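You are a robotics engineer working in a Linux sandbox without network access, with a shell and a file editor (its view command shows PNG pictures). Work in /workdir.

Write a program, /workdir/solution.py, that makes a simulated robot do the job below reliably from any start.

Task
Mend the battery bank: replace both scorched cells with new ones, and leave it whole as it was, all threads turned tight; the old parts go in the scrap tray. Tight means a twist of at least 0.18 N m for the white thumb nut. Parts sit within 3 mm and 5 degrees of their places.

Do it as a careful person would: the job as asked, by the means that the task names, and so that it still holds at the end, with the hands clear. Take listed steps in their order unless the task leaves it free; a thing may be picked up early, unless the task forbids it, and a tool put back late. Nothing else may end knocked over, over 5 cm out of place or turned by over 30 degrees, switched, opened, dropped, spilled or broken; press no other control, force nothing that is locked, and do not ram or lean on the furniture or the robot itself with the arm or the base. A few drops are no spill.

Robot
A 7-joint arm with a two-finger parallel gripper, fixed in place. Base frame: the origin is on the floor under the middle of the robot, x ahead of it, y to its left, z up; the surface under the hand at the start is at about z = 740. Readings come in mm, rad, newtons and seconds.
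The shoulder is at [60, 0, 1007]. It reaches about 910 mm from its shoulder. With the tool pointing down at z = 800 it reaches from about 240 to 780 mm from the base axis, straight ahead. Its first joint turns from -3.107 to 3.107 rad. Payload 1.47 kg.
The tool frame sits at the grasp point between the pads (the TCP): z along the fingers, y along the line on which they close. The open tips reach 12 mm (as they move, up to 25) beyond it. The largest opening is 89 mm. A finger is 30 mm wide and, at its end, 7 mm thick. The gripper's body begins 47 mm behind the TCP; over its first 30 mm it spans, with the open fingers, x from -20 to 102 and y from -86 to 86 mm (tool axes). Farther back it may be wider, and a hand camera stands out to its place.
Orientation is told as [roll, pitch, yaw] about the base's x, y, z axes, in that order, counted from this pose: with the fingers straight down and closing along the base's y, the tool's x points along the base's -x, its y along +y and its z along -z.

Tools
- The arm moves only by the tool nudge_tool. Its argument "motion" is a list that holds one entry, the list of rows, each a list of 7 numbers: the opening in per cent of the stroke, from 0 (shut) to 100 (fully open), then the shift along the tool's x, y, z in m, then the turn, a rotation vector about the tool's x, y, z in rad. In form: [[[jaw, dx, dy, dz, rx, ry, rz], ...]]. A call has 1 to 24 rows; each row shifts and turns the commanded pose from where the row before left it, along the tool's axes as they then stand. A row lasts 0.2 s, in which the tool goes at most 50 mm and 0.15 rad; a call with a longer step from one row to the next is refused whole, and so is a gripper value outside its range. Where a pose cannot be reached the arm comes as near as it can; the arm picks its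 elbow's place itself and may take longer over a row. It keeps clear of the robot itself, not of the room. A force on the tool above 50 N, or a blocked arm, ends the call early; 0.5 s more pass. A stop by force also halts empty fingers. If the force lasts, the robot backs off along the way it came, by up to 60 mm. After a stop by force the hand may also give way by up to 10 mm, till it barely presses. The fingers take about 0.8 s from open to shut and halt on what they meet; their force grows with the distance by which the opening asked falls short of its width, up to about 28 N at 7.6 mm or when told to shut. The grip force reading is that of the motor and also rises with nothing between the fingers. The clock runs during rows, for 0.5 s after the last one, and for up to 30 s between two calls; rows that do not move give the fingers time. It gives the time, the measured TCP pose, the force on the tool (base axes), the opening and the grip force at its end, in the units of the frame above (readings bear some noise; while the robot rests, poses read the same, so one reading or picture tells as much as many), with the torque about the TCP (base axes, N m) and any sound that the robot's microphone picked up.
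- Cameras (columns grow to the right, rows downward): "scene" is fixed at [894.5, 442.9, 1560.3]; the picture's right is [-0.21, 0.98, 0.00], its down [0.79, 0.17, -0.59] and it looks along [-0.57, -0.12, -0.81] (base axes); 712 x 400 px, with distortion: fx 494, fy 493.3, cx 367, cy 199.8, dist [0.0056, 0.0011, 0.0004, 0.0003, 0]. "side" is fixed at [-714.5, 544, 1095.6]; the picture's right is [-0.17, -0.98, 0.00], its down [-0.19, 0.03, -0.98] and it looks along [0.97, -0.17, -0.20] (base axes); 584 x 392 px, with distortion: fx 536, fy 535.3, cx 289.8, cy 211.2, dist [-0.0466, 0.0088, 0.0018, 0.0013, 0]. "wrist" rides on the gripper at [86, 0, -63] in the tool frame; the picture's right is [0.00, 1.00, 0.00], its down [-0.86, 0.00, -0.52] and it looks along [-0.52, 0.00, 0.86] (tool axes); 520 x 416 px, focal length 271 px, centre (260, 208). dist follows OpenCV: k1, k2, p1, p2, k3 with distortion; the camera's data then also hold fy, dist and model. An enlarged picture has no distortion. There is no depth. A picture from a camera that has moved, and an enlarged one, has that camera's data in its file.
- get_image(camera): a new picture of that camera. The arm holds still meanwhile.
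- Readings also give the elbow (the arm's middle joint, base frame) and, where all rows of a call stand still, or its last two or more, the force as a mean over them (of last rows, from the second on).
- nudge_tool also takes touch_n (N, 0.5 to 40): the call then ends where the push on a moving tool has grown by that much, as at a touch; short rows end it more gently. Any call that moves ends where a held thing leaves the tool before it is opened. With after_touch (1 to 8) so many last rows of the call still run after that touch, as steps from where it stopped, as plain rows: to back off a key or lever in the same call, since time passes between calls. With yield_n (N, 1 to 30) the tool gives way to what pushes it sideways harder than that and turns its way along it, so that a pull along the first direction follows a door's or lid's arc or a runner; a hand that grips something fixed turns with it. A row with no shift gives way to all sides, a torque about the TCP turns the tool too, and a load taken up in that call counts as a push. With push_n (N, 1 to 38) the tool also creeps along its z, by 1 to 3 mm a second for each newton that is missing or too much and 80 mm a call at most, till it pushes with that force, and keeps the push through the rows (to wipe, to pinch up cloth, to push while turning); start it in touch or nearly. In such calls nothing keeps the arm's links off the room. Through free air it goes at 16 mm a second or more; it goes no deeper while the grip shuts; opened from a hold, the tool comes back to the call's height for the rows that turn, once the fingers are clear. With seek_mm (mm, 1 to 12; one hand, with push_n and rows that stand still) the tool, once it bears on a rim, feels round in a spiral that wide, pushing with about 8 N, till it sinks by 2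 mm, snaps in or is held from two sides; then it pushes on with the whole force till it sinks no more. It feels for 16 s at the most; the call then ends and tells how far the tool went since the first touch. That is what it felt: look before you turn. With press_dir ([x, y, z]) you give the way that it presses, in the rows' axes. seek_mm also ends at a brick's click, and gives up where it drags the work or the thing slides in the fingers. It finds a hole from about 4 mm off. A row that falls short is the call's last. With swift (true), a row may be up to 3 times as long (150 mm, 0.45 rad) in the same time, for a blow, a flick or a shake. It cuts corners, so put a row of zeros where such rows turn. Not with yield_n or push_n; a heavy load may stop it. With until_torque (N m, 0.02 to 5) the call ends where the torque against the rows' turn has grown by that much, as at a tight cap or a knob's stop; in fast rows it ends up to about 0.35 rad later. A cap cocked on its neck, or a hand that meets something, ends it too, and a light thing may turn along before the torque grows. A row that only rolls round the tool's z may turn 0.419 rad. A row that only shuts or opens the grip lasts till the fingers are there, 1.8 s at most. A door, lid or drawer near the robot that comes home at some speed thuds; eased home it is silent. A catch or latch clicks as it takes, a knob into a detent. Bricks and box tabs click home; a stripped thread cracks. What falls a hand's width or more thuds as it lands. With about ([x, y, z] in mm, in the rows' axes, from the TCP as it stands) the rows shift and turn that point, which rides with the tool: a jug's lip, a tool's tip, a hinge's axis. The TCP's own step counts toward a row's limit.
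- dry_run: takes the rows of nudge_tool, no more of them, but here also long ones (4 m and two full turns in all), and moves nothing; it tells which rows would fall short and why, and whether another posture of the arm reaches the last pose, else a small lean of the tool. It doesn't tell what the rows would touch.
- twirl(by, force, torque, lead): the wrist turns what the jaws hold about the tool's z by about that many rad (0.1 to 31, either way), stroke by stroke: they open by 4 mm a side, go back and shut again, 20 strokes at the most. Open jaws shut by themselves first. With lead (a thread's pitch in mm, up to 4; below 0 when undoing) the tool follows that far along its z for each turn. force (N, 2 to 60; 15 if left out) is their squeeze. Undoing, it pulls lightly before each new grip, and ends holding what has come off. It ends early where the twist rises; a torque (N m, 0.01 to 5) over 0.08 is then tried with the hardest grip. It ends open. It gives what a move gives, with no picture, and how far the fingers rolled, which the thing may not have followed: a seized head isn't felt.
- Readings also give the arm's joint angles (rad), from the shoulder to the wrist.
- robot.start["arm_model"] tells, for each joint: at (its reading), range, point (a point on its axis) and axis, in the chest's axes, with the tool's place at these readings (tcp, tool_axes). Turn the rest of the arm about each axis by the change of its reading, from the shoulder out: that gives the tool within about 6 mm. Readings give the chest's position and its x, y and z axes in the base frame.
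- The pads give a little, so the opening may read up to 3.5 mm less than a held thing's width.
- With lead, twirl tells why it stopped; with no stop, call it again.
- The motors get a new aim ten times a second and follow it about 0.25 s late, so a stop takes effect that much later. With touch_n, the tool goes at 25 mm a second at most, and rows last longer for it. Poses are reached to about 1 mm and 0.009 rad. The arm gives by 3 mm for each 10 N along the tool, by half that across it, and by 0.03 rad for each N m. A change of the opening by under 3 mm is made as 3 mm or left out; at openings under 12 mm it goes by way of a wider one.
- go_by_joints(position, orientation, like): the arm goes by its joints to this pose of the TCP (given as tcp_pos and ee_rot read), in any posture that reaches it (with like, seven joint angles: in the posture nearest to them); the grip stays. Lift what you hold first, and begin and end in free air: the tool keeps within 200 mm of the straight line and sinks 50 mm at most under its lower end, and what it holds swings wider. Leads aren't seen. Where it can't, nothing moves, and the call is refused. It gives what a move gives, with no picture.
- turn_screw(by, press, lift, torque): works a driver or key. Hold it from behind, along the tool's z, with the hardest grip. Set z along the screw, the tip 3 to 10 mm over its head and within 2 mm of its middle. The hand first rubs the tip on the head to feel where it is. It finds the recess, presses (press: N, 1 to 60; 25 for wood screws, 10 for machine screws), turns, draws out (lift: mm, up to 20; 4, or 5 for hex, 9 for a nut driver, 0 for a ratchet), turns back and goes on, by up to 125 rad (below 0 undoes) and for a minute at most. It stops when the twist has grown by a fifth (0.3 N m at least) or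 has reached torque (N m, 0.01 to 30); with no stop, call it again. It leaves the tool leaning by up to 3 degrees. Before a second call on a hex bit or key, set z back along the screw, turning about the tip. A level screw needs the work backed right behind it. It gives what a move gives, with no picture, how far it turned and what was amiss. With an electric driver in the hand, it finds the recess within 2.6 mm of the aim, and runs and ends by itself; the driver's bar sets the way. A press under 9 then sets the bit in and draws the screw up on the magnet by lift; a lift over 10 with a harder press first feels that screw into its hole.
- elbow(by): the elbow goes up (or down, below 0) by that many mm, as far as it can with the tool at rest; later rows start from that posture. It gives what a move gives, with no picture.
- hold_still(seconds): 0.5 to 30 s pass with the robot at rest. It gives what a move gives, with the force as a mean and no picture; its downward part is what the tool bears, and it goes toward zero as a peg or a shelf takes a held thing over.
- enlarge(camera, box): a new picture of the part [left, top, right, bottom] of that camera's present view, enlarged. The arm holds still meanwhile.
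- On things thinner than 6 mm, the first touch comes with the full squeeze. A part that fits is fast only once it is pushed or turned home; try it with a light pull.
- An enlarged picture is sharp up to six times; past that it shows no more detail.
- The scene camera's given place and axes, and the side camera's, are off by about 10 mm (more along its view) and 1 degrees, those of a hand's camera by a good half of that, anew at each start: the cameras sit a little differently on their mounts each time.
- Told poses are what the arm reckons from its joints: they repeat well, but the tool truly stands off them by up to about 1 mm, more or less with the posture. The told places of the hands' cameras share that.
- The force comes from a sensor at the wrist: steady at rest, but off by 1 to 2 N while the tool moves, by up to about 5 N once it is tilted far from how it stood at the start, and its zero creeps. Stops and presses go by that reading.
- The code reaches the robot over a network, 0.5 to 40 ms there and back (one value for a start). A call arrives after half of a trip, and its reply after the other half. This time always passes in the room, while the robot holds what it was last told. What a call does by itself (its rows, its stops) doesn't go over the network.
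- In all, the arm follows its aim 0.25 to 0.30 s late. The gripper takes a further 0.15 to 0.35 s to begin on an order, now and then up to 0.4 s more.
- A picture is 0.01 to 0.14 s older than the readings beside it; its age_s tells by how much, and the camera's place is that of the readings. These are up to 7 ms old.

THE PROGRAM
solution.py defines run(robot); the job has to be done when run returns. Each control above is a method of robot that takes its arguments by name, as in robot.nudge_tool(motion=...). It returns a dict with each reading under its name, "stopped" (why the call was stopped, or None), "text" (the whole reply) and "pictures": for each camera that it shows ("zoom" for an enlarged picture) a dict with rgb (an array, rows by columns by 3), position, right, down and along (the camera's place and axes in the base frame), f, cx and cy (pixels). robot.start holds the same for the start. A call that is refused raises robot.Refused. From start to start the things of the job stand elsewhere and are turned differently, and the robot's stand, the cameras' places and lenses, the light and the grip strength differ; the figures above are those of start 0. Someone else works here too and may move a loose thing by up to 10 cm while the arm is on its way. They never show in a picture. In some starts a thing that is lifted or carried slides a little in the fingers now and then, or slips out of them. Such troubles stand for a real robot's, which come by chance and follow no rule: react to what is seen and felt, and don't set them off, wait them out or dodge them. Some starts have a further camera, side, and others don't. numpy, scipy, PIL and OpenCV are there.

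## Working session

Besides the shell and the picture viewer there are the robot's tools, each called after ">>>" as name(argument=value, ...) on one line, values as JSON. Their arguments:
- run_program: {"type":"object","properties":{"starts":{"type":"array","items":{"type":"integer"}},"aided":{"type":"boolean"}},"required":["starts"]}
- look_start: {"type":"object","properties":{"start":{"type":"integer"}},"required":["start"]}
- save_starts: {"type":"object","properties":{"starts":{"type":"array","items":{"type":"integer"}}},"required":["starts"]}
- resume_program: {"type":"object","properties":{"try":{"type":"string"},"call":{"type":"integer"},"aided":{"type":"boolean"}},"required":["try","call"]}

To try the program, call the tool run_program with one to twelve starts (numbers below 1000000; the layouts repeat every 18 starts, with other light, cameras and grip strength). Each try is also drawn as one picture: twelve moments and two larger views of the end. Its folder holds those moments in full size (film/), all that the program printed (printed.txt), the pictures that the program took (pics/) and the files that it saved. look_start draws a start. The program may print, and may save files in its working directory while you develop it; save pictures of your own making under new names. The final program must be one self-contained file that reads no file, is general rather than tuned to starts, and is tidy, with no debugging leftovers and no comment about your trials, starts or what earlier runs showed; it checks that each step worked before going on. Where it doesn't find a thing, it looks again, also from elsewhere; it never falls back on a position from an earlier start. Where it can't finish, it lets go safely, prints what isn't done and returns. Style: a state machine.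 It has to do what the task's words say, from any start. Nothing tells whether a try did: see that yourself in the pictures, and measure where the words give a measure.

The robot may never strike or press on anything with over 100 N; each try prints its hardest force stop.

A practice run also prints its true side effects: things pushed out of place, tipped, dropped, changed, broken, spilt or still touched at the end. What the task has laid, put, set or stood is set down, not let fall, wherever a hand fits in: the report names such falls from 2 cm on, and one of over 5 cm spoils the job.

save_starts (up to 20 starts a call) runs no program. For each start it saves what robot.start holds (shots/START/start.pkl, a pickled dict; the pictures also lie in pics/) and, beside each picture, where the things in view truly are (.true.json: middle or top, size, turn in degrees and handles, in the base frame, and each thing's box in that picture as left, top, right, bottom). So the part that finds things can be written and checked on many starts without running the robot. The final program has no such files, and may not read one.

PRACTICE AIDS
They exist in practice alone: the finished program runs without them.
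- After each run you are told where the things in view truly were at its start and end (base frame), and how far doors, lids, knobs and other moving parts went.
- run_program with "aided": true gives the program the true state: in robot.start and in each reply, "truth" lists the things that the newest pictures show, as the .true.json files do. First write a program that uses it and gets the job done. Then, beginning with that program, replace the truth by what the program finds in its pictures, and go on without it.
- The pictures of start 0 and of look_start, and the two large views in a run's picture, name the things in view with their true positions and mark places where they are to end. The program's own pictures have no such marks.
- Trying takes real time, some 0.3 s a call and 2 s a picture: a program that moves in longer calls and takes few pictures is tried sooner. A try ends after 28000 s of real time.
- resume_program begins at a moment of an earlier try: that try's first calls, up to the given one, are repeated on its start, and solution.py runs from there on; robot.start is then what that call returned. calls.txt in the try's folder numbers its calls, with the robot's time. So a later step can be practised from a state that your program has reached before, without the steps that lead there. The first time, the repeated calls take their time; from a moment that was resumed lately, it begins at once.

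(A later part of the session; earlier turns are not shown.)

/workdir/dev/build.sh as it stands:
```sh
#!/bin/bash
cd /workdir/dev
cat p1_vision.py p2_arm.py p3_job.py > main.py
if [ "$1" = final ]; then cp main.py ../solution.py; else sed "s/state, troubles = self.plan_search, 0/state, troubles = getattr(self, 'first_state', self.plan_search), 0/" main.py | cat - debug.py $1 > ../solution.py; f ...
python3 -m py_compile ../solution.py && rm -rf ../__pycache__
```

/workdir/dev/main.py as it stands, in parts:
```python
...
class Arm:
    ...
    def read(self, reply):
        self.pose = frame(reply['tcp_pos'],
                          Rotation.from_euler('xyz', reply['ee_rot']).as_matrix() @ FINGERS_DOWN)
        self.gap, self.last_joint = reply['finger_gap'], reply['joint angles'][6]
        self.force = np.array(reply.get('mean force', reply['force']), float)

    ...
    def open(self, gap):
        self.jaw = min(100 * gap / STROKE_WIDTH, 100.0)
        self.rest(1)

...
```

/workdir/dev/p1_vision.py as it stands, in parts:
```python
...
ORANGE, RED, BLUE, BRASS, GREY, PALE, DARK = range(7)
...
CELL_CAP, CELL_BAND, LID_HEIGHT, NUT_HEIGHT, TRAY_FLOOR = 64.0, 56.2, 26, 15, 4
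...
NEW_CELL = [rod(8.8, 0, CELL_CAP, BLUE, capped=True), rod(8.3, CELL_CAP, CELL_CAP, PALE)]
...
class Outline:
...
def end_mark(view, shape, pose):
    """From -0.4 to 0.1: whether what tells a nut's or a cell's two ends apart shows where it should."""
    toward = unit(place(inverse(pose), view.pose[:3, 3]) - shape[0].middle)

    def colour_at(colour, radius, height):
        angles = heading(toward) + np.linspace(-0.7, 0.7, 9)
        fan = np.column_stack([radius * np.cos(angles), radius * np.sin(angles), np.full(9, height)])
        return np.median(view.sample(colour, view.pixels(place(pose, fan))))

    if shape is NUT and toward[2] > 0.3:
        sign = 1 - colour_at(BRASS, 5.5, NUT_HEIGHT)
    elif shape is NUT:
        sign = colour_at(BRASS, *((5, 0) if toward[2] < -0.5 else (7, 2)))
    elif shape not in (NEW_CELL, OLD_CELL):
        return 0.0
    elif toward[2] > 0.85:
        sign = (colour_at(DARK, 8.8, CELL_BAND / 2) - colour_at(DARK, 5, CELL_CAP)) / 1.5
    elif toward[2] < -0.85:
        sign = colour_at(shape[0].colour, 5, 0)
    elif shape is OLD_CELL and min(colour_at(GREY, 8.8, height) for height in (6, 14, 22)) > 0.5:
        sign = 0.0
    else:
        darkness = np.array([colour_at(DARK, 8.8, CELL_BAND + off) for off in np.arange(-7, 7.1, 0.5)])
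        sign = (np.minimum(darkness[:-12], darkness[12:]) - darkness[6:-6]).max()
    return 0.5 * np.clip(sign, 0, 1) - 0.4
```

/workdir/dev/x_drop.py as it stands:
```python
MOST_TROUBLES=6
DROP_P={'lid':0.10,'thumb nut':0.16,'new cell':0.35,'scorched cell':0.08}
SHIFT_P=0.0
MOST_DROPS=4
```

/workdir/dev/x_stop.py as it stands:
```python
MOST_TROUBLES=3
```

View /tmp/m.png

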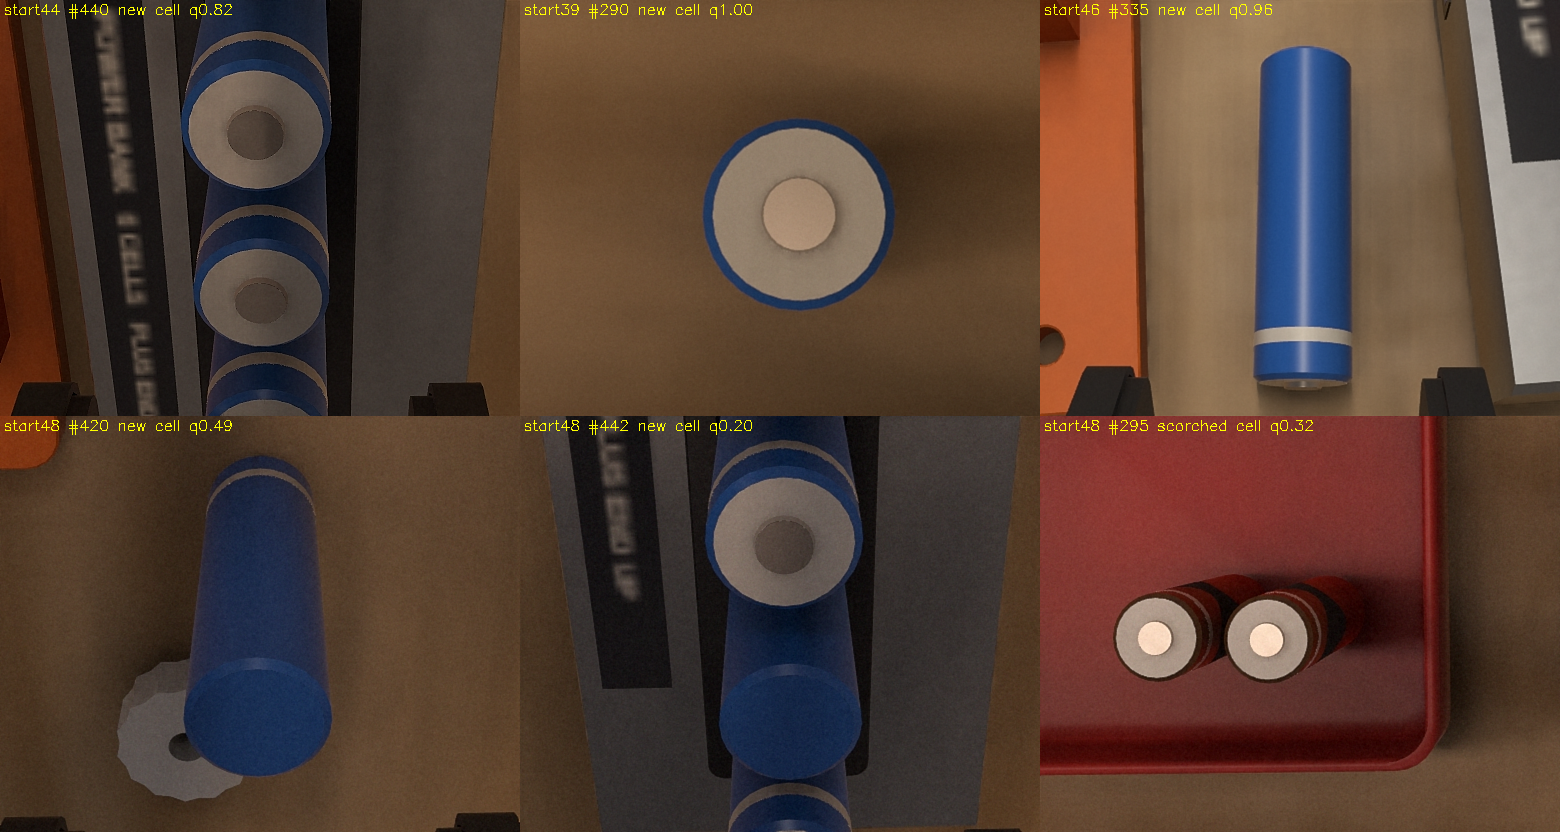

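```bash
cd /workdir/dev; python3 - <<'E'
s=open('p1_vision.py').read()
old="""    elif toward[2] > 0.85:
        sign = (colour_at(DARK, 8.8, CELL_BAND / 2) - colour_at(DARK, 5, CELL_CAP)) / 1.5
    elif toward[2] < -0.85:
        sign = colour_at(shape[0].colour, 5, 0)
"""
new="""    elif abs(toward[2]) > 0.7:
        end = CELL_CAP * (toward[2] > 0)
        like_body = colour_at(BLUE, 5.5, end) if shape is NEW_CELL else colour_at(DARK, 5.5, end) - 1
        sign = 1 - like_body if end else like_body
"""
assert old in s
open('p1_vision.py','w').write(s.replace(old,new))
E
./build.sh x_stop.py; python3 t15.py 024_start4{4,5,6,7,8,9} 024_start51 023_start{36,37,38,39,40,41,42,43}
```

```text
new cell confirm False 2 1 old 0.20 0.20 new 0.20 0.20 mark -0.40 -0.40 err 0.9 48#442
new cell confirm True 0 24 old 0.82 0.91 new 0.82 0.91 mark 0.10 0.10 err 0.7 44#440
new cell is_still_there False 2 1 old 0.49 0.49 new 0.49 0.49 mark -0.40 -0.40 err 4.7 48#420
new cell is_still_there True 0 132 old 0.50 0.72 new 0.50 0.72 mark 0.10 0.10 err 1.0 49#204
new cell is_still_there True 1 14 old 0.88 0.96 new 0.84 0.95 mark -0.37 0.10 err 1.3 46#335
new cell refine_held False 2 3 old 0.27 0.28 new 0.27 0.28 mark -0.38 -0.35 err 4.2 48#436
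new cell refine_held True 0 56 old 0.00 0.58 new 0.00 0.58 mark -0.40 0.10 err 0.8 36#346
new cell refine_held True 1 14 old 0.34 0.46 new 0.34 0.52 mark -0.38 0.10 err 0.8 48#409
scorched cell is_still_there False 1 17 old 0.15 0.38 new 0.15 0.37 mark -0.39 0.10 err 4.8 40#308
scorched cell is_still_there True 0 162 old 0.32 0.68 new 0.32 0.68 mark -0.06 0.10 err 1.0 48#386
scorched cell is_still_there True 1 12 old 0.02 0.77 new 0.14 0.76 mark 0.10 0.10 err 1.3 47#283
scorched cell refine_held True 0 27 old 0.32 0.47 new 0.32 0.47 mark -0.40 0.10 err 0.7 37#266
thumb nut confirm True 0 81 old 0.98 1.00 new 0.98 1.00 mark 0.10 0.10 err 1.1 48#688
thumb nut is_still_there False 2 5 old 0.56 0.68 new 0.34 0.35 mark -0.36 -0.35 err 1.7 46#353
thumb nut is_still_there True 0 134 old 0.88 0.96 new 0.88 0.96 mark 0.10 0.10 err 0.9 40#562
thumb nut is_still_there True 1 1 old 0.88 0.88 new 0.90 0.90 mark 0.10 0.10 err 0.8 45#599
thumb nut is_still_there True 2 6 old 0.91 0.96 new 0.75 0.89 mark 0.10 0.10 err 0.5 45#567
thumb nut refine_held True 0 71 old 0.59 0.79 new 0.59 0.79 mark 0.10 0.10 err 0.7 40#569
thumb nut refine_held True 1 1 old 0.40 0.40 new 0.53 0.53 mark 0.10 0.10 err 1.0 45#604
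thumb nut refine_held True 2 2 old 0.79 0.86 new 0.65 0.67 mark 0.10 0.10 err 0.8 45#588
```

```bash
cd /workdir/dev; cat plan.py
```

```text
"""Kinematic rehearsal of the planning, with perfect sight."""
exec(open('/workdir/dev/main.py').read())
import pickle,sys,time,builtins
LAY=pickle.load(open('/workdir/dev/layouts.pkl','rb'))
LEAF={1:(-50,164,0),4:(-10,176,-.03),5:(-120,190,.15),6:(-70,130,-.15),7:(45,155,-.03),8:(-80,235,-.1),9:(-10,155,.32),10:(-20,158,-.07),11:(-120,190,.14),12:(-35,165,-.14),14:(65,140,-.22),16:(-45,120,.07),17:(-50,240,0),3:(0,200,0),15:(0,190,0)}
class R:
    class Refused(Exception): pass
    def __init__(s,st): s.start=st
class SimArm(Arm):
    def follow(s,poses,**o):
        for p in poses:
            j=s.job; s.aim=s.pose=p; s.last_joint=s.roll_at(p); j.path+=1
            if j.bank.local is not None:
                if s.stretch(p)>649 or abs(s.last_joint)>2.7: j.notes.add(f'REACH {[f.name for f in __import__("traceback").extract_stack()][-5:-1]} {s.stretch(p):.0f} {s.last_joint:.1f}')
                if j.held is not None: j.high=max(j.high,j.held.corners[:,2].min()-740)
    def feel(s,shift,force=3,step=4):
        j=s.job; t=j.held; shift=np.asarray(shift,float)
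        if t is not None and shift[2]<0:
            seat=[q for q in j.seats(t) if apart(q,t.pose)<2]
            floor=seat[0][2,3]+6*(t in j.nuts) if seat else 744 if j.is_in_tray(t,shifted(t.pose,UP*(750-t.corners[:,2].min()))) else 740
            d=t.corners[:,2].min()-floor
            if d<-shift[2]: s.follow([shifted(s.aim,-UP*d)]); return True
        s.follow(s.line(s.aim,shifted(s.aim,shift),10)); return False
    def open(s,g): s.jaw=min(100*g/89,100); s.gap=g
    def close(s): s.jaw=0
class Sim(Job):
    def __init__(s,i,seed):
        st,sh,B,sp,tr=LAY[i]; Job.__init__(s,R(st)); s.arm.__class__=SimArm; s.arm.job=s; s.notes=set(); s.path=0; s.high=0; s.st=''; s.picks=[]
        rg=np.random.default_rng(seed*100+i); s.bank.put(B); x,y,a=LEAF.get(i,(0,170,0)); s.set_walls(level((x,y,0),a),235,490); s.leaf=level((x,y,0),a)
        for kind in ([s.lid],s.nuts): 
            for t,q in zip(kind,s.seats(kind[0])): t.put(q,s.bank)
        for t,k in zip(s.scorched+s.sound,(1,4,0,2,3,5)): t.put(s.seats(t)[k],s.bank)
        s.tray.put(tr[0] if tr else B@frame((-220,0,0)))
        for t,p in zip(s.spares,sp): t.put(frame([*p[:2],740]))
        s.holder.put(B@frame((220,0,0)))
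        if 0<seed<200:
            for t in [s.spares[rg.integers(2)]]+[s.tray]*(rg.random()<.3):
                old=t.pose
                for _ in range(1000):
                    a=rg.uniform(0,7); p=shifted(old,rg.uniform(30,100)*np.array([np.cos(a),np.sin(a),0]))
                    if t is not s.tray and seed%2==0: p=t.at_rest(p@frame(axes=turn(UP*rg.uniform(0,7))@turn([0,1.57,0])),740)
                    if t is not s.tray and seed>=100:
                        p=t.at_rest(B@level((rg.uniform(-130,300),rg.uniform(-110,60),0),rg.choice([0,1.57,3.14,-1.57])+rg.normal(0,.1))@frame(axes=turn([0,1.57,0])),740)
                        if Boxes([(t.shape,p)]).distance(Boxes(s.placed(t)))>5: continue
                    if Boxes([(t.shape,p)]).distance(Boxes(s.placed(t)+s.walls))>(20 if seed%2 else .3) and place(inverse(B)@p,t.hull)[:,1].min()>-195: t.put(p); break
        s.seed=seed; s.rg=rg
        s.seen=[(t.shape,t.pose) for t in (s.bank,s.tray,*s.spares)]
        s.desc=[(np.round(s.in_bank_frame(t.pose)[:2]).astype(int).tolist(),round(float(tilt(t.pose)),1)) for t in (*s.spares,s.tray)]
        s.arm.follow([s.overhead(s.at(170,10,0),s.yaw)]); s.arm.gap=89
    def is_bare(s,P):
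        L=place(inverse(s.bank.pose),P); ok=(L[...,1]>-200)&(L[...,0]<498)
        for shape,pose in s.seen:
            q=place(inverse(pose),P+UP*5)-shape[0].middle; ok&=~(np.abs(q)<shape[0].half+3).all(-1)
        return ok
    def is_still_there(s,*a): return True
    def refine_held(s): pass
    def survey(s): s.travel(s.overhead(s.at(-110,10,0),s.yaw)); s.travel(s.overhead(s.at(170,10,0),s.yaw))
    def read_cells(s):
        s.travel(s.drawn_in(tool_pose(s.at(0,30,175),s.yaw-np.pi/2))); return s.scrap_cell
    def confirm(s,t,rest=0): t.put(t.pose,s.bank)
    def close_on(s,t): s.arm.jaw=0; s.arm.gap=t.span; s.picks.append('%d/'%t.span+'%.1f'%np.linalg.norm(yaw_and_lean(s.arm.pose)[1]) if t in (*s.spares,s.lid) else '')
    def turn_nut(s,nut,angle,step=0,**o): s.arm.roll(angle); return bool(o)
    def tighten(s,n): pass
    def close_lid(s):
        if s.seed>=200 and not hasattr(s,'moved'):
            s.moved=1; t=s.lid; old=t.pose
            for _ in range(1000):
                a=s.rg.uniform(0,7); p=shifted(old@level((0,0,0),s.rg.normal(0,.15)),s.rg.uniform(30,100)*np.array([np.cos(a),np.sin(a),0]))
                if Boxes([(t.shape,p)]).distance(Boxes(s.placed(t)+s.walls))>1 and s.in_bank_frame(p)[1]>-110: t.put(p); s.desc=s.in_bank_frame(p).round().tolist(); break
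        return Job.close_lid(s)
    def go(s):
        state=s.undo_nut
        try:
            for _ in range(40):
                s.st=state.__name__; state=state()
                if state is None: return 'ok'
            return 'LOOP'
        except Trouble as e: return f'FAIL {s.st}: {e}'
if __name__=='__main__':
    seeds=[int(a) for a in sys.argv[1].split(',')]; L=[int(a) for a in sys.argv[2].split(',')] if len(sys.argv)>2 else range(18)
    for seed in seeds:
        for i in L:
            t=time.time(); j=Sim(i,seed); r=j.go()
            if r!='ok' or j.notes or len(seeds)==1: builtins.print(seed,i,r,j.desc,' '.join(j.picks).split(),sorted(j.notes)[:2],'high%.0f'%j.high,'%.0fs'%(time.time()-t),flush=True)
```

```bash
cd /workdir/dev; ./build.sh x_drop.py
```

```text
(no output)
```

>>> run_program(starts=[50,52,53,54,55,56,57,58], aided=true)

```text
start 50: the program ran to its end; ended at 1051 s after 807 calls; force stops 0; side effects: none; picture: runs/025_start50/film.png
truly, at the start (base frame, mm): blue cell middle [413.0, 576.0, 798.0], turned -45.0 degrees; blue cell middle [610.0, 465.0, 772.0], turned 135.0 degrees; blue cell middle [450.0, 539.0, 798.0], turned -45.0 degrees; blue cell middle [468.0, 520.0, 798.0], turned -45.0 degrees; blue cell middle [682.0, 327.0, 772.0], turned 85.0 degrees; blue cell middle [505.0, 484.0, 798.0], turned -45.0 degrees; orange contact lid middle [459.0, 530.0, 844.0], turned -45.0 degrees; white thumb nut middle [390.0, 599.0, 846.0], turned -45.0 degrees; white thumb nut middle [528.0, 460.0, 846.0], turned -45.0 degrees; scorched cell middle [431.0, 557.0, 798.0], turned -45.0 degrees; scorched cell middle [486.0, 502.0, 798.0], turned -45.0 degrees; scrap tray top [303.0, 685.0, 744.0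], turned -45.0 degrees; cell holder middle [614.0, 374.0, 750.0], turned -45.0 degrees; battery bank case middle [459.0, 530.0, 795.0], turned -45.0 degrees
truly, at the end (base frame, mm): blue cell middle [412.0, 575.0, 798.0], turned -45.0 degrees; blue cell middle [431.0, 557.0, 798.0], turned -148.0 degrees; blue cell middle [449.0, 538.0, 798.0], turned -45.0 degrees; blue cell middle [467.0, 520.0, 798.0], turned -45.0 degrees; blue cell middle [485.0, 501.0, 798.0], turned -162.0 degrees; blue cell middle [503.0, 483.0, 798.0], turned -34.0 degrees; orange contact lid middle [458.0, 529.0, 844.0], turned -45.0 degrees; white thumb nut middle [389.0, 598.0, 846.0], turned -82.0 degrees; white thumb nut middle [527.0, 459.0, 846.0], turned -65.0 degrees; scorched cell middle [314.0, 646.0, 776.0], turned -45.0 degrees; scorched cell middle [294.0, 666.0, 777.0], turned 16.0 degrees; scrap tray top [303.0, 685.0, 744.0], turned -45.0 degrees; cell holder middle [614.0, 374.0, 750.0], turned -45.0 degrees; battery bank case middle [458.0, 529.0, 795.0], turned -45.0 degrees
The battery bank is mended.

start 52: the program ran to its end; ended at 124 s after 136 calls; force stops 7, the hardest at 58 N; side effects: none; picture: runs/025_start52/film.png
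truly, at the start (base frame, mm): blue cell middle [378.0, 470.0, 798.0], turned -45.0 degrees; blue cell middle [278.0, 344.0, 772.0], turned -86.0 degrees; blue cell middle [414.0, 433.0, 798.0], turned -45.0 degrees; blue cell middle [433.0, 414.0, 798.0], turned -45.0 degrees; blue cell middle [609.0, 129.0, 772.0], turned 130.0 degrees; blue cell middle [470.0, 378.0, 798.0], turned -45.0 degrees; orange contact lid middle [424.0, 424.0, 844.0], turned -45.0 degrees; white thumb nut middle [354.0, 493.0, 846.0], turned -45.0 degrees; white thumb nut middle [493.0, 354.0, 846.0], turned -45.0 degrees; scorched cell middle [396.0, 451.0, 798.0], turned -45.0 degrees; scorched cell middle [451.0, 396.0, 798.0], turned -45.0 degrees; scrap tray top [268.0, 579.0, 744.0], turned -45.0 degrees; cell holder middle [579.0, 268.0, 750.0], turned -45.0 degrees; battery bank case middle [424.0, 424.0, 795.0], turned -45.0 degrees
truly, at the end (base frame, mm): blue cell middle [378.0, 470.0, 798.0], turned -45.0 degrees; blue cell middle [278.0, 344.0, 772.0], turned -86.0 degrees; blue cell middle [414.0, 433.0, 798.0], turned -45.0 degrees; blue cell middle [433.0, 414.0, 798.0], turned -45.0 degrees; blue cell middle [609.0, 129.0, 772.0], turned 130.0 degrees; blue cell middle [470.0, 378.0, 798.0], turned -45.0 degrees; orange contact lid middle [424.0, 424.0, 844.0], turned -45.0 degrees; white thumb nut middle [354.0, 493.0, 846.0], turned -45.0 degrees; white thumb nut middle [493.0, 354.0, 846.0], turned -45.0 degrees; scorched cell middle [396.0, 451.0, 798.0], turned -45.0 degrees; scorched cell middle [451.0, 396.0, 798.0], turned -45.0 degrees; scrap tray top [268.0, 579.0, 744.0], turned -45.0 degrees; cell holder middle [579.0, 268.0, 750.0], turned -45.0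 degrees
The job is not finished: scorched cells not in the tray (2), new cells not in the bank (2), nuts not tightened (2).

start 53: the program ran to its end; ended at 1097 s after 826 calls; force stops 0; side effects: none; picture: runs/025_start53/film.png
truly, at the start (base frame, mm): blue cell middle [699.0, 115.0, 798.0], turned -90.0 degrees; blue cell middle [632.0, -196.0, 772.0], turned 148.0 degrees; blue cell middle [699.0, 63.0, 798.0], turned -90.0 degrees; blue cell middle [699.0, 37.0, 798.0], turned -90.0 degrees; blue cell middle [874.0, 94.0, 772.0], turned 99.0 degrees; blue cell middle [699.0, -15.0, 798.0], turned -90.0 degrees; orange contact lid middle [699.0, 50.0, 844.0], turned -90.0 degrees; white thumb nut middle [699.0, 148.0, 846.0], turned -90.0 degrees; white thumb nut middle [699.0, -48.0, 846.0], turned -90.0 degrees; scorched cell middle [699.0, 89.0, 798.0], turned -90.0 degrees; scorched cell middle [699.0, 11.0, 798.0], turned -90.0 degrees; scrap tray top [699.0, 270.0, 744.0], turned -90.0 degrees; white patch lead middle [579.0, 463.0, 742.0]; white plug middle [558.0, 565.0, 746.0], turned -180.0 degrees; scrap tray middle [699.0, 270.0, 755.0], turned -90.0 degrees; white plug middle [600.0, 565.0, 746.0], turned 0.0 degrees
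truly, at the end (base frame, mm): blue cell middle [698.0, 115.0, 798.0], turned -90.0 degrees; blue cell middle [698.0, 11.0, 798.0], turned 69.0 degrees; blue cell middle [698.0, 63.0, 798.0], turned -90.0 degrees; blue cell middle [698.0, 37.0, 798.0], turned -90.0 degrees; blue cell middle [698.0, 89.0, 798.0], turned 69.0 degrees; blue cell middle [698.0, -15.0, 798.0], turned -90.0 degrees; orange contact lid middle [697.0, 51.0, 844.0], turned -90.0 degrees; white thumb nut middle [698.0, 148.0, 846.0], turned -99.0 degrees; white thumb nut middle [697.0, -48.0, 846.0], turned -93.0 degrees; scorched cell middle [679.0, 234.0, 776.0], turned -90.0 degrees; scorched cell middle [679.0, 258.0, 776.0], turned -90.0 degrees; scrap tray top [699.0, 270.0, 744.0], turned -90.0 degrees; cell holder middle [699.0, -170.0, 750.0], turned -90.0 degrees; battery bank case middle [698.0, 50.0, 795.0], turned -90.0 degrees; leaflet middle [1020.0, 29.0, 873.0], turned -96.0 degrees
The battery bank is mended.

start 54: the program ran to its end; ended at 1058 s after 824 calls; force stops 1, the hardest at 50 N; side effects: none; picture: runs/025_start54/film.png
truly, at the start (base frame, mm): blue cell middle [378.0, 470.0, 798.0], turned -45.0 degrees; blue cell middle [566.0, 353.0, 772.0], turned 104.0 degrees; blue cell middle [414.0, 433.0, 798.0], turned -45.0 degrees; blue cell middle [433.0, 414.0, 798.0], turned -45.0 degrees; blue cell middle [622.0, 177.0, 772.0], turned 6.0 degrees; blue cell middle [470.0, 378.0, 798.0], turned -45.0 degrees; orange contact lid middle [424.0, 424.0, 844.0], turned -45.0 degrees; white thumb nut middle [354.0, 493.0, 846.0], turned -45.0 degrees; white thumb nut middle [493.0, 354.0, 846.0], turned -45.0 degrees; scorched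 cell middle [396.0, 451.0, 798.0], turned -45.0 degrees; scorched cell middle [451.0, 396.0, 798.0], turned -45.0 degrees; scrap tray top [268.0, 579.0, 744.0], turned -45.0 degrees; cell holder middle [579.0, 268.0, 750.0], turned -45.0 degrees
truly, at the end (base frame, mm): blue cell middle [376.0, 468.0, 798.0], turned -45.0 degrees; blue cell middle [394.0, 450.0, 798.0], turned -169.0 degrees; blue cell middle [412.0, 431.0, 798.0], turned -45.0 degrees; blue cell middle [431.0, 412.0, 798.0], turned -45.0 degrees; blue cell middle [448.0, 394.0, 798.0], turned 33.0 degrees; blue cell middle [467.0, 375.0, 798.0], turned -45.0 degrees; orange contact lid middle [422.0, 421.0, 844.0], turned -45.0 degrees; white thumb nut middle [353.0, 491.0, 846.0], turned -83.0 degrees; white thumb nut middle [491.0, 352.0, 846.0], turned -63.0 degrees; scorched cell middle [279.0, 539.0, 776.0], turned -45.0 degrees; scorched cell middle [263.0, 555.0, 776.0], turned -135.0 degrees; scrap tray top [268.0, 579.0, 744.0], turned -45.0 degrees; cell holder middle [579.0, 268.0, 750.0], turned -45.0 degrees; battery bank case middle [422.0, 422.0, 795.0], turned -45.0 degrees; leaflet middle [645.0, 570.0, 873.0], turned -55.0 degrees
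The battery bank is mended.

start 55: the program ran to its end; ended at 753 s after 584 calls; force stops 0; side effects: none; picture: runs/025_start55/film.png
truly, at the start (base frame, mm): blue cell middle [448.0, 399.0, 798.0], turned -45.0 degrees; blue cell middle [619.0, 270.0, 772.0], turned 28.0 degrees; blue cell middle [485.0, 362.0, 798.0], turned -45.0 degrees; blue cell middle [503.0, 344.0, 798.0], turned -45.0 degrees; blue cell middle [524.0, 443.0, 772.0], turned -27.0 degrees; blue cell middle [540.0, 307.0, 798.0], turned -45.0 degrees; orange contact lid middle [494.0, 353.0, 844.0], turned -45.0 degrees; white thumb nut middle [425.0, 422.0, 846.0], turned -45.0 degrees; white thumb nut middle [564.0, 284.0, 846.0], turned -45.0 degrees; scorched cell middle [467.0, 380.0, 798.0], turned -45.0 degrees; scorched cell middle [522.0, 325.0, 798.0], turned -45.0 degrees; scrap tray top [339.0, 508.0, 744.0], turned -45.0 degrees
truly, at the end (base frame, mm): blue cell middle [448.0, 399.0, 798.0], turned -45.0 degrees; blue cell middle [522.0, 325.0, 798.0], turned 34.0 degrees; blue cell middle [485.0, 362.0, 798.0], turned -45.0 degrees; blue cell middle [503.0, 344.0, 798.0], turned -45.0 degrees; blue cell middle [409.0, 329.0, 749.0], turned -8.0 degrees; blue cell middle [540.0, 307.0, 798.0], turned -45.0 degrees; orange contact lid middle [405.0, 263.0, 753.0], turned -43.0 degrees; white thumb nut middle [314.0, 386.0, 747.0], turned -50.0 degrees; white thumb nut middle [541.0, 188.0, 747.0], turned -30.0 degrees; scorched cell middle [350.0, 469.0, 776.0], turned -45.0 degrees; scorched cell middle [333.0, 485.0, 776.0], turned -45.0 degrees; scrap tray top [339.0, 508.0, 744.0], turned -45.0 degrees; battery bank case middle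 [494.0, 353.0, 795.0], turned -45.0 degrees; scrap tray middle [339.0, 508.0, 755.0], turned -45.0 degrees; cell holder middle [650.0, 197.0, 750.0], turned -45.0 degrees; leaflet middle [641.0, 571.0, 873.0], turned -45.0 degrees
The job is not finished: new cells not in the bank (1), lid not on (1), nuts not tightened (2).

start 56: the program ran to its end; ended at 795 s after 634 calls; force stops 0; side effects: none; picture: runs/025_start56/film.png
truly, at the start (base frame, mm): blue cell middle [307.0, 470.0, 798.0], turned -45.0 degrees; blue cell middle [441.0, 460.0, 772.0], turned -27.0 degrees; blue cell middle [344.0, 433.0, 798.0], turned -45.0 degrees; blue cell middle [362.0, 414.0, 798.0], turned -45.0 degrees; blue cell middle [614.0, 330.0, 772.0], turned 178.0 degrees; blue cell middle [399.0, 378.0, 798.0], turned -45.0 degrees; orange contact lid middle [353.0, 424.0, 844.0], turned -45.0 degrees; white thumb nut middle [284.0, 493.0, 846.0], turned -45.0 degrees; white thumb nut middle [422.0, 354.0, 846.0], turned -45.0 degrees; scorched cell middle [325.0, 451.0, 798.0], turned -45.0 degrees; scorched cell middle [380.0, 396.0, 798.0], turned -45.0 degrees; scrap tray top [197.0, 579.0, 744.0], turned -45.0 degrees; white patch lead middle [-24.0, 631.0, 742.0]; scrap tray middle [197.0, 579.0, 755.0], turned -45.0 degrees; white plug middle [-111.0, 688.0, 746.0], turned -135.0 degrees; yellow patch lead middle [54.0, 709.0, 742.0]
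truly, at the end (base frame, mm): blue cell middle [306.0, 468.0, 798.0], turned -45.0 degrees; blue cell middle [380.0, 394.0, 798.0], turned -34.0 degrees; blue cell middle [343.0, 432.0, 798.0], turned -45.0 degrees; blue cell middle [361.0, 413.0, 798.0], turned -45.0 degrees; blue cell middle [427.0, 71.0, 749.0], turned -105.0 degrees; blue cell middle [398.0, 376.0, 798.0], turned -45.0 degrees; orange contact lid middle [262.0, 334.0, 753.0], turned -44.0 degrees; white thumb nut middle [171.0, 455.0, 747.0], turned -67.0 degrees; white thumb nut middle [399.0, 258.0, 747.0], turned -45.0 degrees; scorched cell middle [212.0, 539.0, 776.0], turned -42.0 degrees; scorched cell middle [186.0, 554.0, 753.0], turned -172.0 degrees; scrap tray top [197.0, 579.0, 744.0], turned -45.0 degrees; cell holder middle [508.0, 268.0, 750.0], turned -45.0 degrees; battery bank case middle [352.0, 422.0, 795.0], turned -45.0 degrees; leaflet middle [491.0, 622.0, 873.0], turned -50.0 degrees; scrap tray middle [197.0, 579.0, 755.0], turned -45.0 degrees
The job is not finished: new cells not in the bank (1), lid not on (1), nuts not tightened (2).

start 57: the program ran to its end; ended at 832 s after 656 calls; force stops 0; side effects: none; picture: runs/025_start57/film.png
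truly, at the start (base frame, mm): blue cell middle [749.0, 65.0, 798.0], turned -90.0 degrees; blue cell middle [647.0, -62.0, 772.0], turned 144.0 degrees; blue cell middle [749.0, 13.0, 798.0], turned -90.0 degrees; blue cell middle [749.0, -13.0, 798.0], turned -90.0 degrees; blue cell middle [873.0, -162.0, 772.0], turned 130.0 degrees; blue cell middle [749.0, -65.0, 798.0], turned -90.0 degrees; orange contact lid middle [749.0, 0.0, 844.0], turned -90.0 degrees; white thumb nut middle [749.0, 98.0, 846.0], turned -90.0 degrees; white thumb nut middle [749.0, -98.0, 846.0], turned -90.0 degrees; scorched cell middle [749.0, 39.0, 798.0], turned -90.0 degrees; scorched cell middle [749.0, -39.0, 798.0], turned -90.0 degrees; scrap tray top [749.0, 220.0, 744.0], turned -90.0 degrees
truly, at the end (base frame, mm): blue cell middle [749.0, 65.0, 798.0], turned -90.0 degrees; blue cell middle [749.0, -39.0, 798.0], turned 146.0 degrees; blue cell middle [749.0, 13.0, 798.0], turned -90.0 degrees; blue cell middle [749.0, -13.0, 798.0], turned -90.0 degrees; blue cell middle [749.0, 39.0, 798.0], turned -35.0 degrees; blue cell middle [749.0, -65.0, 798.0], turned -90.0 degrees; orange contact lid middle [749.0, 1.0, 844.0], turned -90.0 degrees; white thumb nut middle [755.0, 84.0, 852.0], turned -165.0 degrees; white thumb nut middle [666.0, -151.0, 747.0], turned -81.0 degrees; scorched cell middle [729.0, 184.0, 776.0], turned -83.0 degrees; scorched cell middle [729.0, 207.0, 776.0], turned -83.0 degrees; scrap tray top [749.0, 220.0, 744.0], turned -90.0 degrees; cell holder middle [749.0, -220.0, 750.0], turned -90.0 degrees; battery bank case middle [749.0, 0.0, 795.0], turned -90.0 degrees; scrap tray middle [749.0, 220.0, 755.0], turned -90.0 degrees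; leaflet middle [1073.0, 7.0, 873.0], turned -73.0 degrees
The job is not finished: nuts not tightened (2).

start 58: the program ran to its end; ended at 131 s after 137 calls; force stops 7, the hardest at 55 N; side effects: none; picture: runs/025_start58/film.png
truly, at the start (base frame, mm): blue cell middle [342.0, 505.0, 798.0], turned -45.0 degrees; blue cell middle [588.0, 178.0, 772.0], turned 42.0 degrees; blue cell middle [379.0, 468.0, 798.0], turned -45.0 degrees; blue cell middle [397.0, 450.0, 798.0], turned -45.0 degrees; blue cell middle [634.0, 266.0, 772.0], turned -26.0 degrees; blue cell middle [434.0, 413.0, 798.0], turned -45.0 degrees; orange contact lid middle [388.0, 459.0, 844.0], turned -45.0 degrees; white thumb nut middle [319.0, 528.0, 846.0], turned -45.0 degrees; white thumb nut middle [458.0, 390.0, 846.0], turned -45.0 degrees; scorched cell middle [361.0, 486.0, 798.0], turned -45.0 degrees; scorched cell middle [416.0, 431.0, 798.0], turned -45.0 degrees; scrap tray top [278.0, 619.0, 744.0], turned -137.0 degrees; cell holder middle [544.0, 303.0, 750.0], turned -45.0 degrees
truly, at the end (base frame, mm): blue cell middle [342.0, 505.0, 798.0], turned -45.0 degrees; blue cell middle [588.0, 178.0, 772.0], turned 42.0 degrees; blue cell middle [379.0, 468.0, 798.0], turned -45.0 degrees; blue cell middle [397.0, 450.0, 798.0], turned -45.0 degrees; blue cell middle [634.0, 266.0, 772.0], turned -26.0 degrees; blue cell middle [434.0, 413.0, 798.0], turned -45.0 degrees; orange contact lid middle [388.0, 459.0, 844.0], turned -45.0 degrees; white thumb nut middle [319.0, 528.0, 846.0], turned -45.0 degrees; white thumb nut middle [458.0, 390.0, 846.0], turned -45.0 degrees; scorched cell middle [361.0, 486.0, 798.0],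 turned -45.0 degrees; scorched cell middle [416.0, 431.0, 798.0], turned -45.0 degrees; scrap tray top [278.0, 619.0, 744.0], turned -137.0 degrees; cell holder middle [544.0, 303.0, 750.0], turned -45.0 degrees
The job is not finished: scorched cells not in the tray (2), new cells not in the bank (2), nuts not tightened (2).
```

```bash
cd /workdir/dev; python3 sum.py 025_start{50,52,53,54,55,56,57,58}; head -60 ../runs/025_start52/log.txt | cut -c1-200
```

```text
== 025_start50
INJECT drop scorched cell from [40.0,-71.0,50.0] row 5 of 12
PRINT fit_cell: the arm did not get to where it was sent
INJECT drop new cell from [40.0,-72.0,98.0] row 1 of 3
    #381 T old[-214,-20,37]t21y61! | B old[-201,-20,36]t0
INJECT drop new cell from [152.0,62.0,50.0] row 5 of 8
    #482 T new[179,-106,9]t90y171 | T old[-214,-20,37]t21y61! | B old[-203,-20,36]t0
INJECT drop new cell from [186.0,-74.0,71.0] row 15 of 16
    #529 T old[-214,-20,37]t21y61! | B old[-201,-20,36]t0
PRINT The battery bank is mended.
== 025_start52
    #31 T new[-45,-159,32]t0y-41! | T new[342,-79,32]t0y175! | B newNone | B newNone
PRINT look_round: a move was stopped: stopped in row 6: the force on the tool passed its limit at 58 N (the readings are
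PRINT recover: a move was stopped: stopped in row 6: the force on the tool passed its limit at 57 N (the readings are fr
PRINT recover: a move was stopped: stopped in row 6: the force on the tool passed its limit at 50 N (the readings are fr
   (x5)
PRINT The job is not finished: scorched cells not in the tray (2), new cells not in the bank (2), nuts not tightened (2)
== 025_start53
INJECT drop thumb nut from [-97.0,-72.0,141.0] row 2 of 5
INJECT drop new cell from [245.0,-66.0,26.0] row 0 of 2
INJECT drop new cell from [247.0,-66.0,50.0] row 9 of 10
    #401 T new[3,-70,9]t90y-94
PRINT fit_cell: the new cell is not where it was
INJECT drop new cell from [224.0,-115.0,50.0] row 8 of 9
PRINT The battery bank is mended.
== 025_start54
    #31 T new[150,51,32]t0y149! | T new[314,-34,32]t0y51! | B newNone | B newNone
PRINT look_round: a move was stopped: stopped in row 6: the force on the tool passed its limit at 50 N (the readings are
INJECT drop scorched cell from [39.0,0.0,26.0] row 3 of 7
PRINT scrap_cell: the scorched cell sticks
INJECT drop new cell from [40.0,-73.0,50.0] row 0 of 1
    #367 T new[1,-52,9]t90y87
INJECT drop new cell from [210.0,-75.0,50.0] row 5 of 8
INJECT drop new cell from [150.0,52.0,52.0] row 3 of 6
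PRINT The battery bank is mended.
== 025_start55
PRINT lift_lid: the lid slipped out of the fingers
    #235 T lid[1,-125,13]t0y-0! | B lid[49,-123,4]t0
INJECT drop new cell from [-43.0,85.0,26.0] row 0 of 2
    #348 T new[75,86,9]t90y-20 | T lid[1,-125,13]t0y-0! | B lid[47,-123,4]t0
INJECT drop new cell from [66.0,58.0,88.0] row 14 of 15
INJECT drop new cell from [275.0,-108.0,34.0] row 0 of 2
INJECT drop new cell from [330.0,-105.0,26.0] row 1 of 2
PRINT The job is not finished: new cells not in the bank (1), lid not on (1), nuts not tightened (2).
== 025_start56
INJECT drop scorched cell from [-208.0,-72.0,56.0] row 1 of 3
    #293 T old[-211,-25,13]t90y-127
INJECT drop new cell from [37.0,89.0,98.0] row 4 of 5
INJECT drop new cell from [-39.0,-72.0,98.0] row 3 of 4
    #455 T new[-30,-85,9]t90y-94 | T old[-211,-25,13]t90y-127
PRINT fit_cell: the new cell slipped out of the fingers
INJECT drop new cell from [273.0,-107.0,58.0] row 4 of 17
PRINT The job is not finished: new cells not in the bank (1), lid not on (1), nuts not tightened (2).
== 025_start57
INJECT drop thumb nut from [-97.0,-0.0,140.0] row 2 of 4
INJECT drop new cell from [162.0,125.0,-0.0] row 0 of 7
PRINT fit_cell: the new cell sticks
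INJECT drop new cell from [162.0,125.0,50.0] row 8 of 11
    #335 T new[170,-42,10]t90y-171
INJECT drop new cell from [240.0,-88.0,58.0] row 8 of 20
PRINT fit_nut: the thumb nut does not sit in its place
    #613 T nut[-84,4,113]t90y-75!
PRINT fit_nut: the fingers missed the thumb nut
PRINT The job is not finished: nuts not tightened (2).
== 025_start58
    #31 T new[341,-57,32]t0y87! | T new[311,38,32]t0y19! | B newNone | B newNone
PRINT look_round: a move was stopped: stopped in row 6: the force on the tool passed its limit at 50 N (the readings are
PRINT recover: a move was stopped: stopped in row 6: the force on the tool passed its limit at 50 N (the readings are fr
   (x3)
PRINT recover: a move was stopped: stopped in row 1: the force on the tool passed its limit at 55 N (the readings are fr
PRINT recover: a move was stopped: stopped in row 6: the force on the tool passed its limit at 50 N (the readings are fr
   (x2)
PRINT The job is not finished: scorched cells not in the tray (2), new cells not in the bank (2), nuts not tightened (2)
locate #0 t0
  #1 t4 n19  p[390.4,386.1,1050.9] q7 0.23 F[0.2,0.0,-0.3] Mz0.04 gap88.8  
calibrate #2 t4
  #3 t6 n5  p[0.6,-30.8,224.5] q7 0.07 F[0.5,0.5,0.1] Mz0.01 gap88.8  
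  #4 t7 n1  p[-0.5,-30.1,225.9] q7 0.06 F[0.2,0.2,-0.6] Mz0.00 gap88.8  
  #7 t10 n12  p[39.9,-35.2,239.8] q7 1.55 F[-0.2,0.6,-0.1] Mz0.01 gap88.8  
  #8 t11 n1  p[40.3,-35.0,240.2] q7 1.55 F[0.2,0.4,-0.1] Mz0.02 gap88.8  
  #11 t12 n3  p[98.6,0.3,169.5] q7 1.38 F[0.3,0.5,-0.2] Mz0.01 gap88.8  
  #12 t13 n1  p[98.2,0.1,169.8] q7 1.38 F[0.1,0.5,-0.3] Mz0.02 gap88.8  
  #14 t16 n12  p[97.9,0.2,170.5] q7 -0.13 F[0.6,0.5,-0.2] Mz0.00 gap88.8  
  #15 t17 n1  p[97.6,0.1,170.5] q7 -0.13 F[0.6,0.4,-0.2] Mz0.01 gap88.8  
  #17 t18 n6  p[-97.7,0.4,170.6] q7 0.25 F[0.7,0.3,-0.3] Mz0.01 gap88.8  
  #18 t19 n1  p[-97.9,0.1,170.4] q7 0.25 F[0.5,0.5,-0.3] Mz0.01 gap88.8  
  #20 t22 n12  p[-40.7,-35.4,240.3] q7 -1.40 F[0.2,0.5,-0.2] Mz0.00 gap88.8  
  #21 t23 n1  p[-40.7,-35.2,240.1] q7 -1.39 F[0.1,0.5,-0.2] Mz0.01 gap88.8  
  #24 t24 n3  p[-98.2,-0.8,169.4] q7 -1.28 F[0.3,0.3,-0.6] Mz0.01 gap88.8  
  #25 t25 n1  p[-97.1,0.2,169.8] q7 -1.28 F[0.4,0.2,-0.3] Mz0.00 gap88.8  
  #27 t27 n1  p[-97.1,0.1,170.4] q7 -1.28 F[0.4,0.4,-0.2] Mz0.00 gap0.0  
  #28 t28 n3  p[-0.7,-0.4,155.0] q7 -1.46 F[0.0,1.0,-0.5] Mz0.00 gap0.0  
  #29 t28 n1  p[0.9,0.0,155.2] q7 -1.46 F[0.6,0.1,0.0] Mz0.01 gap0.0  
  #30 t30 n8 touch_n=2.5 p[0.5,0.4,138.2] q7 -1.46 F[0.5,0.0,0.5] Mz0.01 gap0.0 TOUCH 
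  #31 t31 n1  p[0.3,-0.5,162.5] q7 -1.46 F[0.6,0.4,-0.1] Mz0.01 gap0.0  
  mount [-1.331,-3.003,3.379,-0.015,-0.002,-0.009] table 740.3 res 0.09712361889961585 cast [-0.02,-0.04] light 86
look_round #31 t31
survey #31 t31
  #32 t34 n13  p[-110.1,-32.4,310.3] q7 0.49 F[0.0,0.6,-0.2] Mz0.02 gap0.0  
  #33 t35 n1  p[-109.8,-31.9,311.2] q7 0.48 F[0.0,0.9,-0.4] Mz0.00 gap0.0  
  #34 t37 n1  p[-109.7,-31.9,311.3] q7 0.48 F[0.6,0.7,-0.3] Mz0.05 gap88.8  
 FIT#36 is_still_there battery bank q0.86 at[-1.0,0.7,0.0] tilt0.0 d[-1.0,0.7,0.0] ERR[-2.6,-0.3,0.3] ttilt 0 dyaw 0.2 m0.00
 FIT#37 examine1 scrap tray q0.79 at[-218.9,0.4,0.0] tilt0.0 d[-0.3,-0.1,0.0] ERR[-1.6,-0.1,0.3] ttilt 0 m0.00
 FIT#37 examine1 scrap tray q0.46 at[-228.9,-9.6,0.0] tilt0.0 d[-0.8,0.3,0.0] ERR[-11.6,-10.1,0.3] ttilt 0 m0.00
 FIT#38 examine1 cell holder q1.00 at[220.0,-0.1,0.0] tilt0.0 d[0.0,-0.0,0.0]  m0.00
  #39 t40 n8  p[170.7,-31.9,310.6] q7 -0.39 F[0.4,0.8,-0.5] Mz0.02 gap88.8  
  #40 t40 n1  p[170.7,-32.0,310.4] q7 -0.39 F[-0.1,0.7,-0.3] Mz0.01 gap88.8  
 FIT#42 examine1 new cell q0.72 at[339.8,-77.8,0.0] tilt0.0 d[-0.8,-0.2,0.0] ERR[-1.9,1.1,0.8] ttilt 0 m0.10
 FIT#42 examine1 new cell q0.70 at[338.0,-76.8,4.0] tilt0.0 d[-0.9,-0.2,0.0] ERR[-3.7,2.1,4.8] ttilt 0 m0.10
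 FIT#42 examine1 new cell q0.62 at[340.0,-77.9,64.0] tilt180.0 d[-1.6,0.5,0.0] ERR[-1.7,1.1,-0.2] ttilt 0 m-0.40
 FIT#42 examine1 new cell q0.62 at[338.3,-77.0,68.0] tilt180.0 d[-1.6,0.4,0.0] ERR[-3.3,1.9,3.8] ttilt 0 m-0.40
 FIT#42 examine1 new cell q0.26 at[370.6,-92.0,8.8] tilt90.0 d[-0.4,0.6,0.0] ERR[-1.1,-0.6,-22.9] ttilt 0 m-0.40
  #43 t42 n4  p[239.2,-119.8,310.8] q7 -0.57 F[0.5,1.0,-0.5] Mz0.02 gap88.8  
  #44 t43 n1  p[239.6,-119.8,311.3] q7 -0.56 F[0.3,0.5,-0.4] Mz0.04 gap88.8  
  #46 t45 n6  p[419.2,-116.4,311.2] q7 -1.09 F[-2.6,3.3,-0.4] Mz-0.12 gap88.8 the force on the tool passed its limit at 58 N (the readings are from after the stop) stops so far: 1, the hardest at 58 N
   TRUE   blue cell [-45.0,-159.0,32.0] tilt 0 yaw -41
   TRUE   blue cell [342.0,-79.0,32.0] tilt 0 yaw 175
   TRUE   scrap tray [-217.0,1.0,15.0] tilt 0 yaw -0
   TRUE   cell holder [222.0,-1.0,10.0] tilt 0 yaw -0
   BELIEF scrap tray ('[-219.0,0.0,15.0]', 'tilt 0')
   BELIEF cell holder ('[220.0,-0.0,10.0]', 'tilt 0')
   BELIEF new cell None
   BELIEF new cell None
PRINT look_round: a move was stopped: stopped in row 6: the force on the tool passed its limit at 58 N (the readings are from after the stop); the commanded pose is now the measured one
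recover #46 t45
survey #46 t45
  #47 t49 n16  p[-113.0,-45.5,323.7] q7 0.40 F[-0.1,0.6,-0.3] Mz0.01 gap88.8  stops so far: 1, the hardest at 58 N
  #48 t50 n1  p[-109.4,-32.1,311.1] q7 0.46 F[0.3,0.5,-0.2] Mz0.04 gap88.8  stops so far: 1, the hardest at 58 N
  #49 t50 n1  p[-109.2,-32.2,311.1] q7 0.45 F[0.3,0.6,-0.3] Mz0.03 gap88.8  stops so far: 1, the hardest at 58 N
 FIT#51 is_still_there battery bank q0.85 at[0.2,-0.2,0.0] tilt0.0 d[0.2,-0.2,0.0] ERR[-2.4,-0.5,0.3] ttilt 0 dyaw 0.2 m0.00
 FIT#52 is_still_there scrap tray q0.79 at[-219.2,0.5,0.0] tilt0.0 d[-0.1,-0.1,0.0] ERR[-1.7,-0.2,0.3] ttilt 0 m0.00
 FIT#53 is_still_there cell holder q1.00 at[220.2,-0.0,0.0] tilt0.0 d[0.4,-0.2,0.0]  m0.00
  #54 t53 n8  p[170.7,-32.2,311.1] q7 -0.40 F[0.3,0.7,0.1] Mz0.04 gap88.8  stops so far: 1, the hardest at 58 N
```

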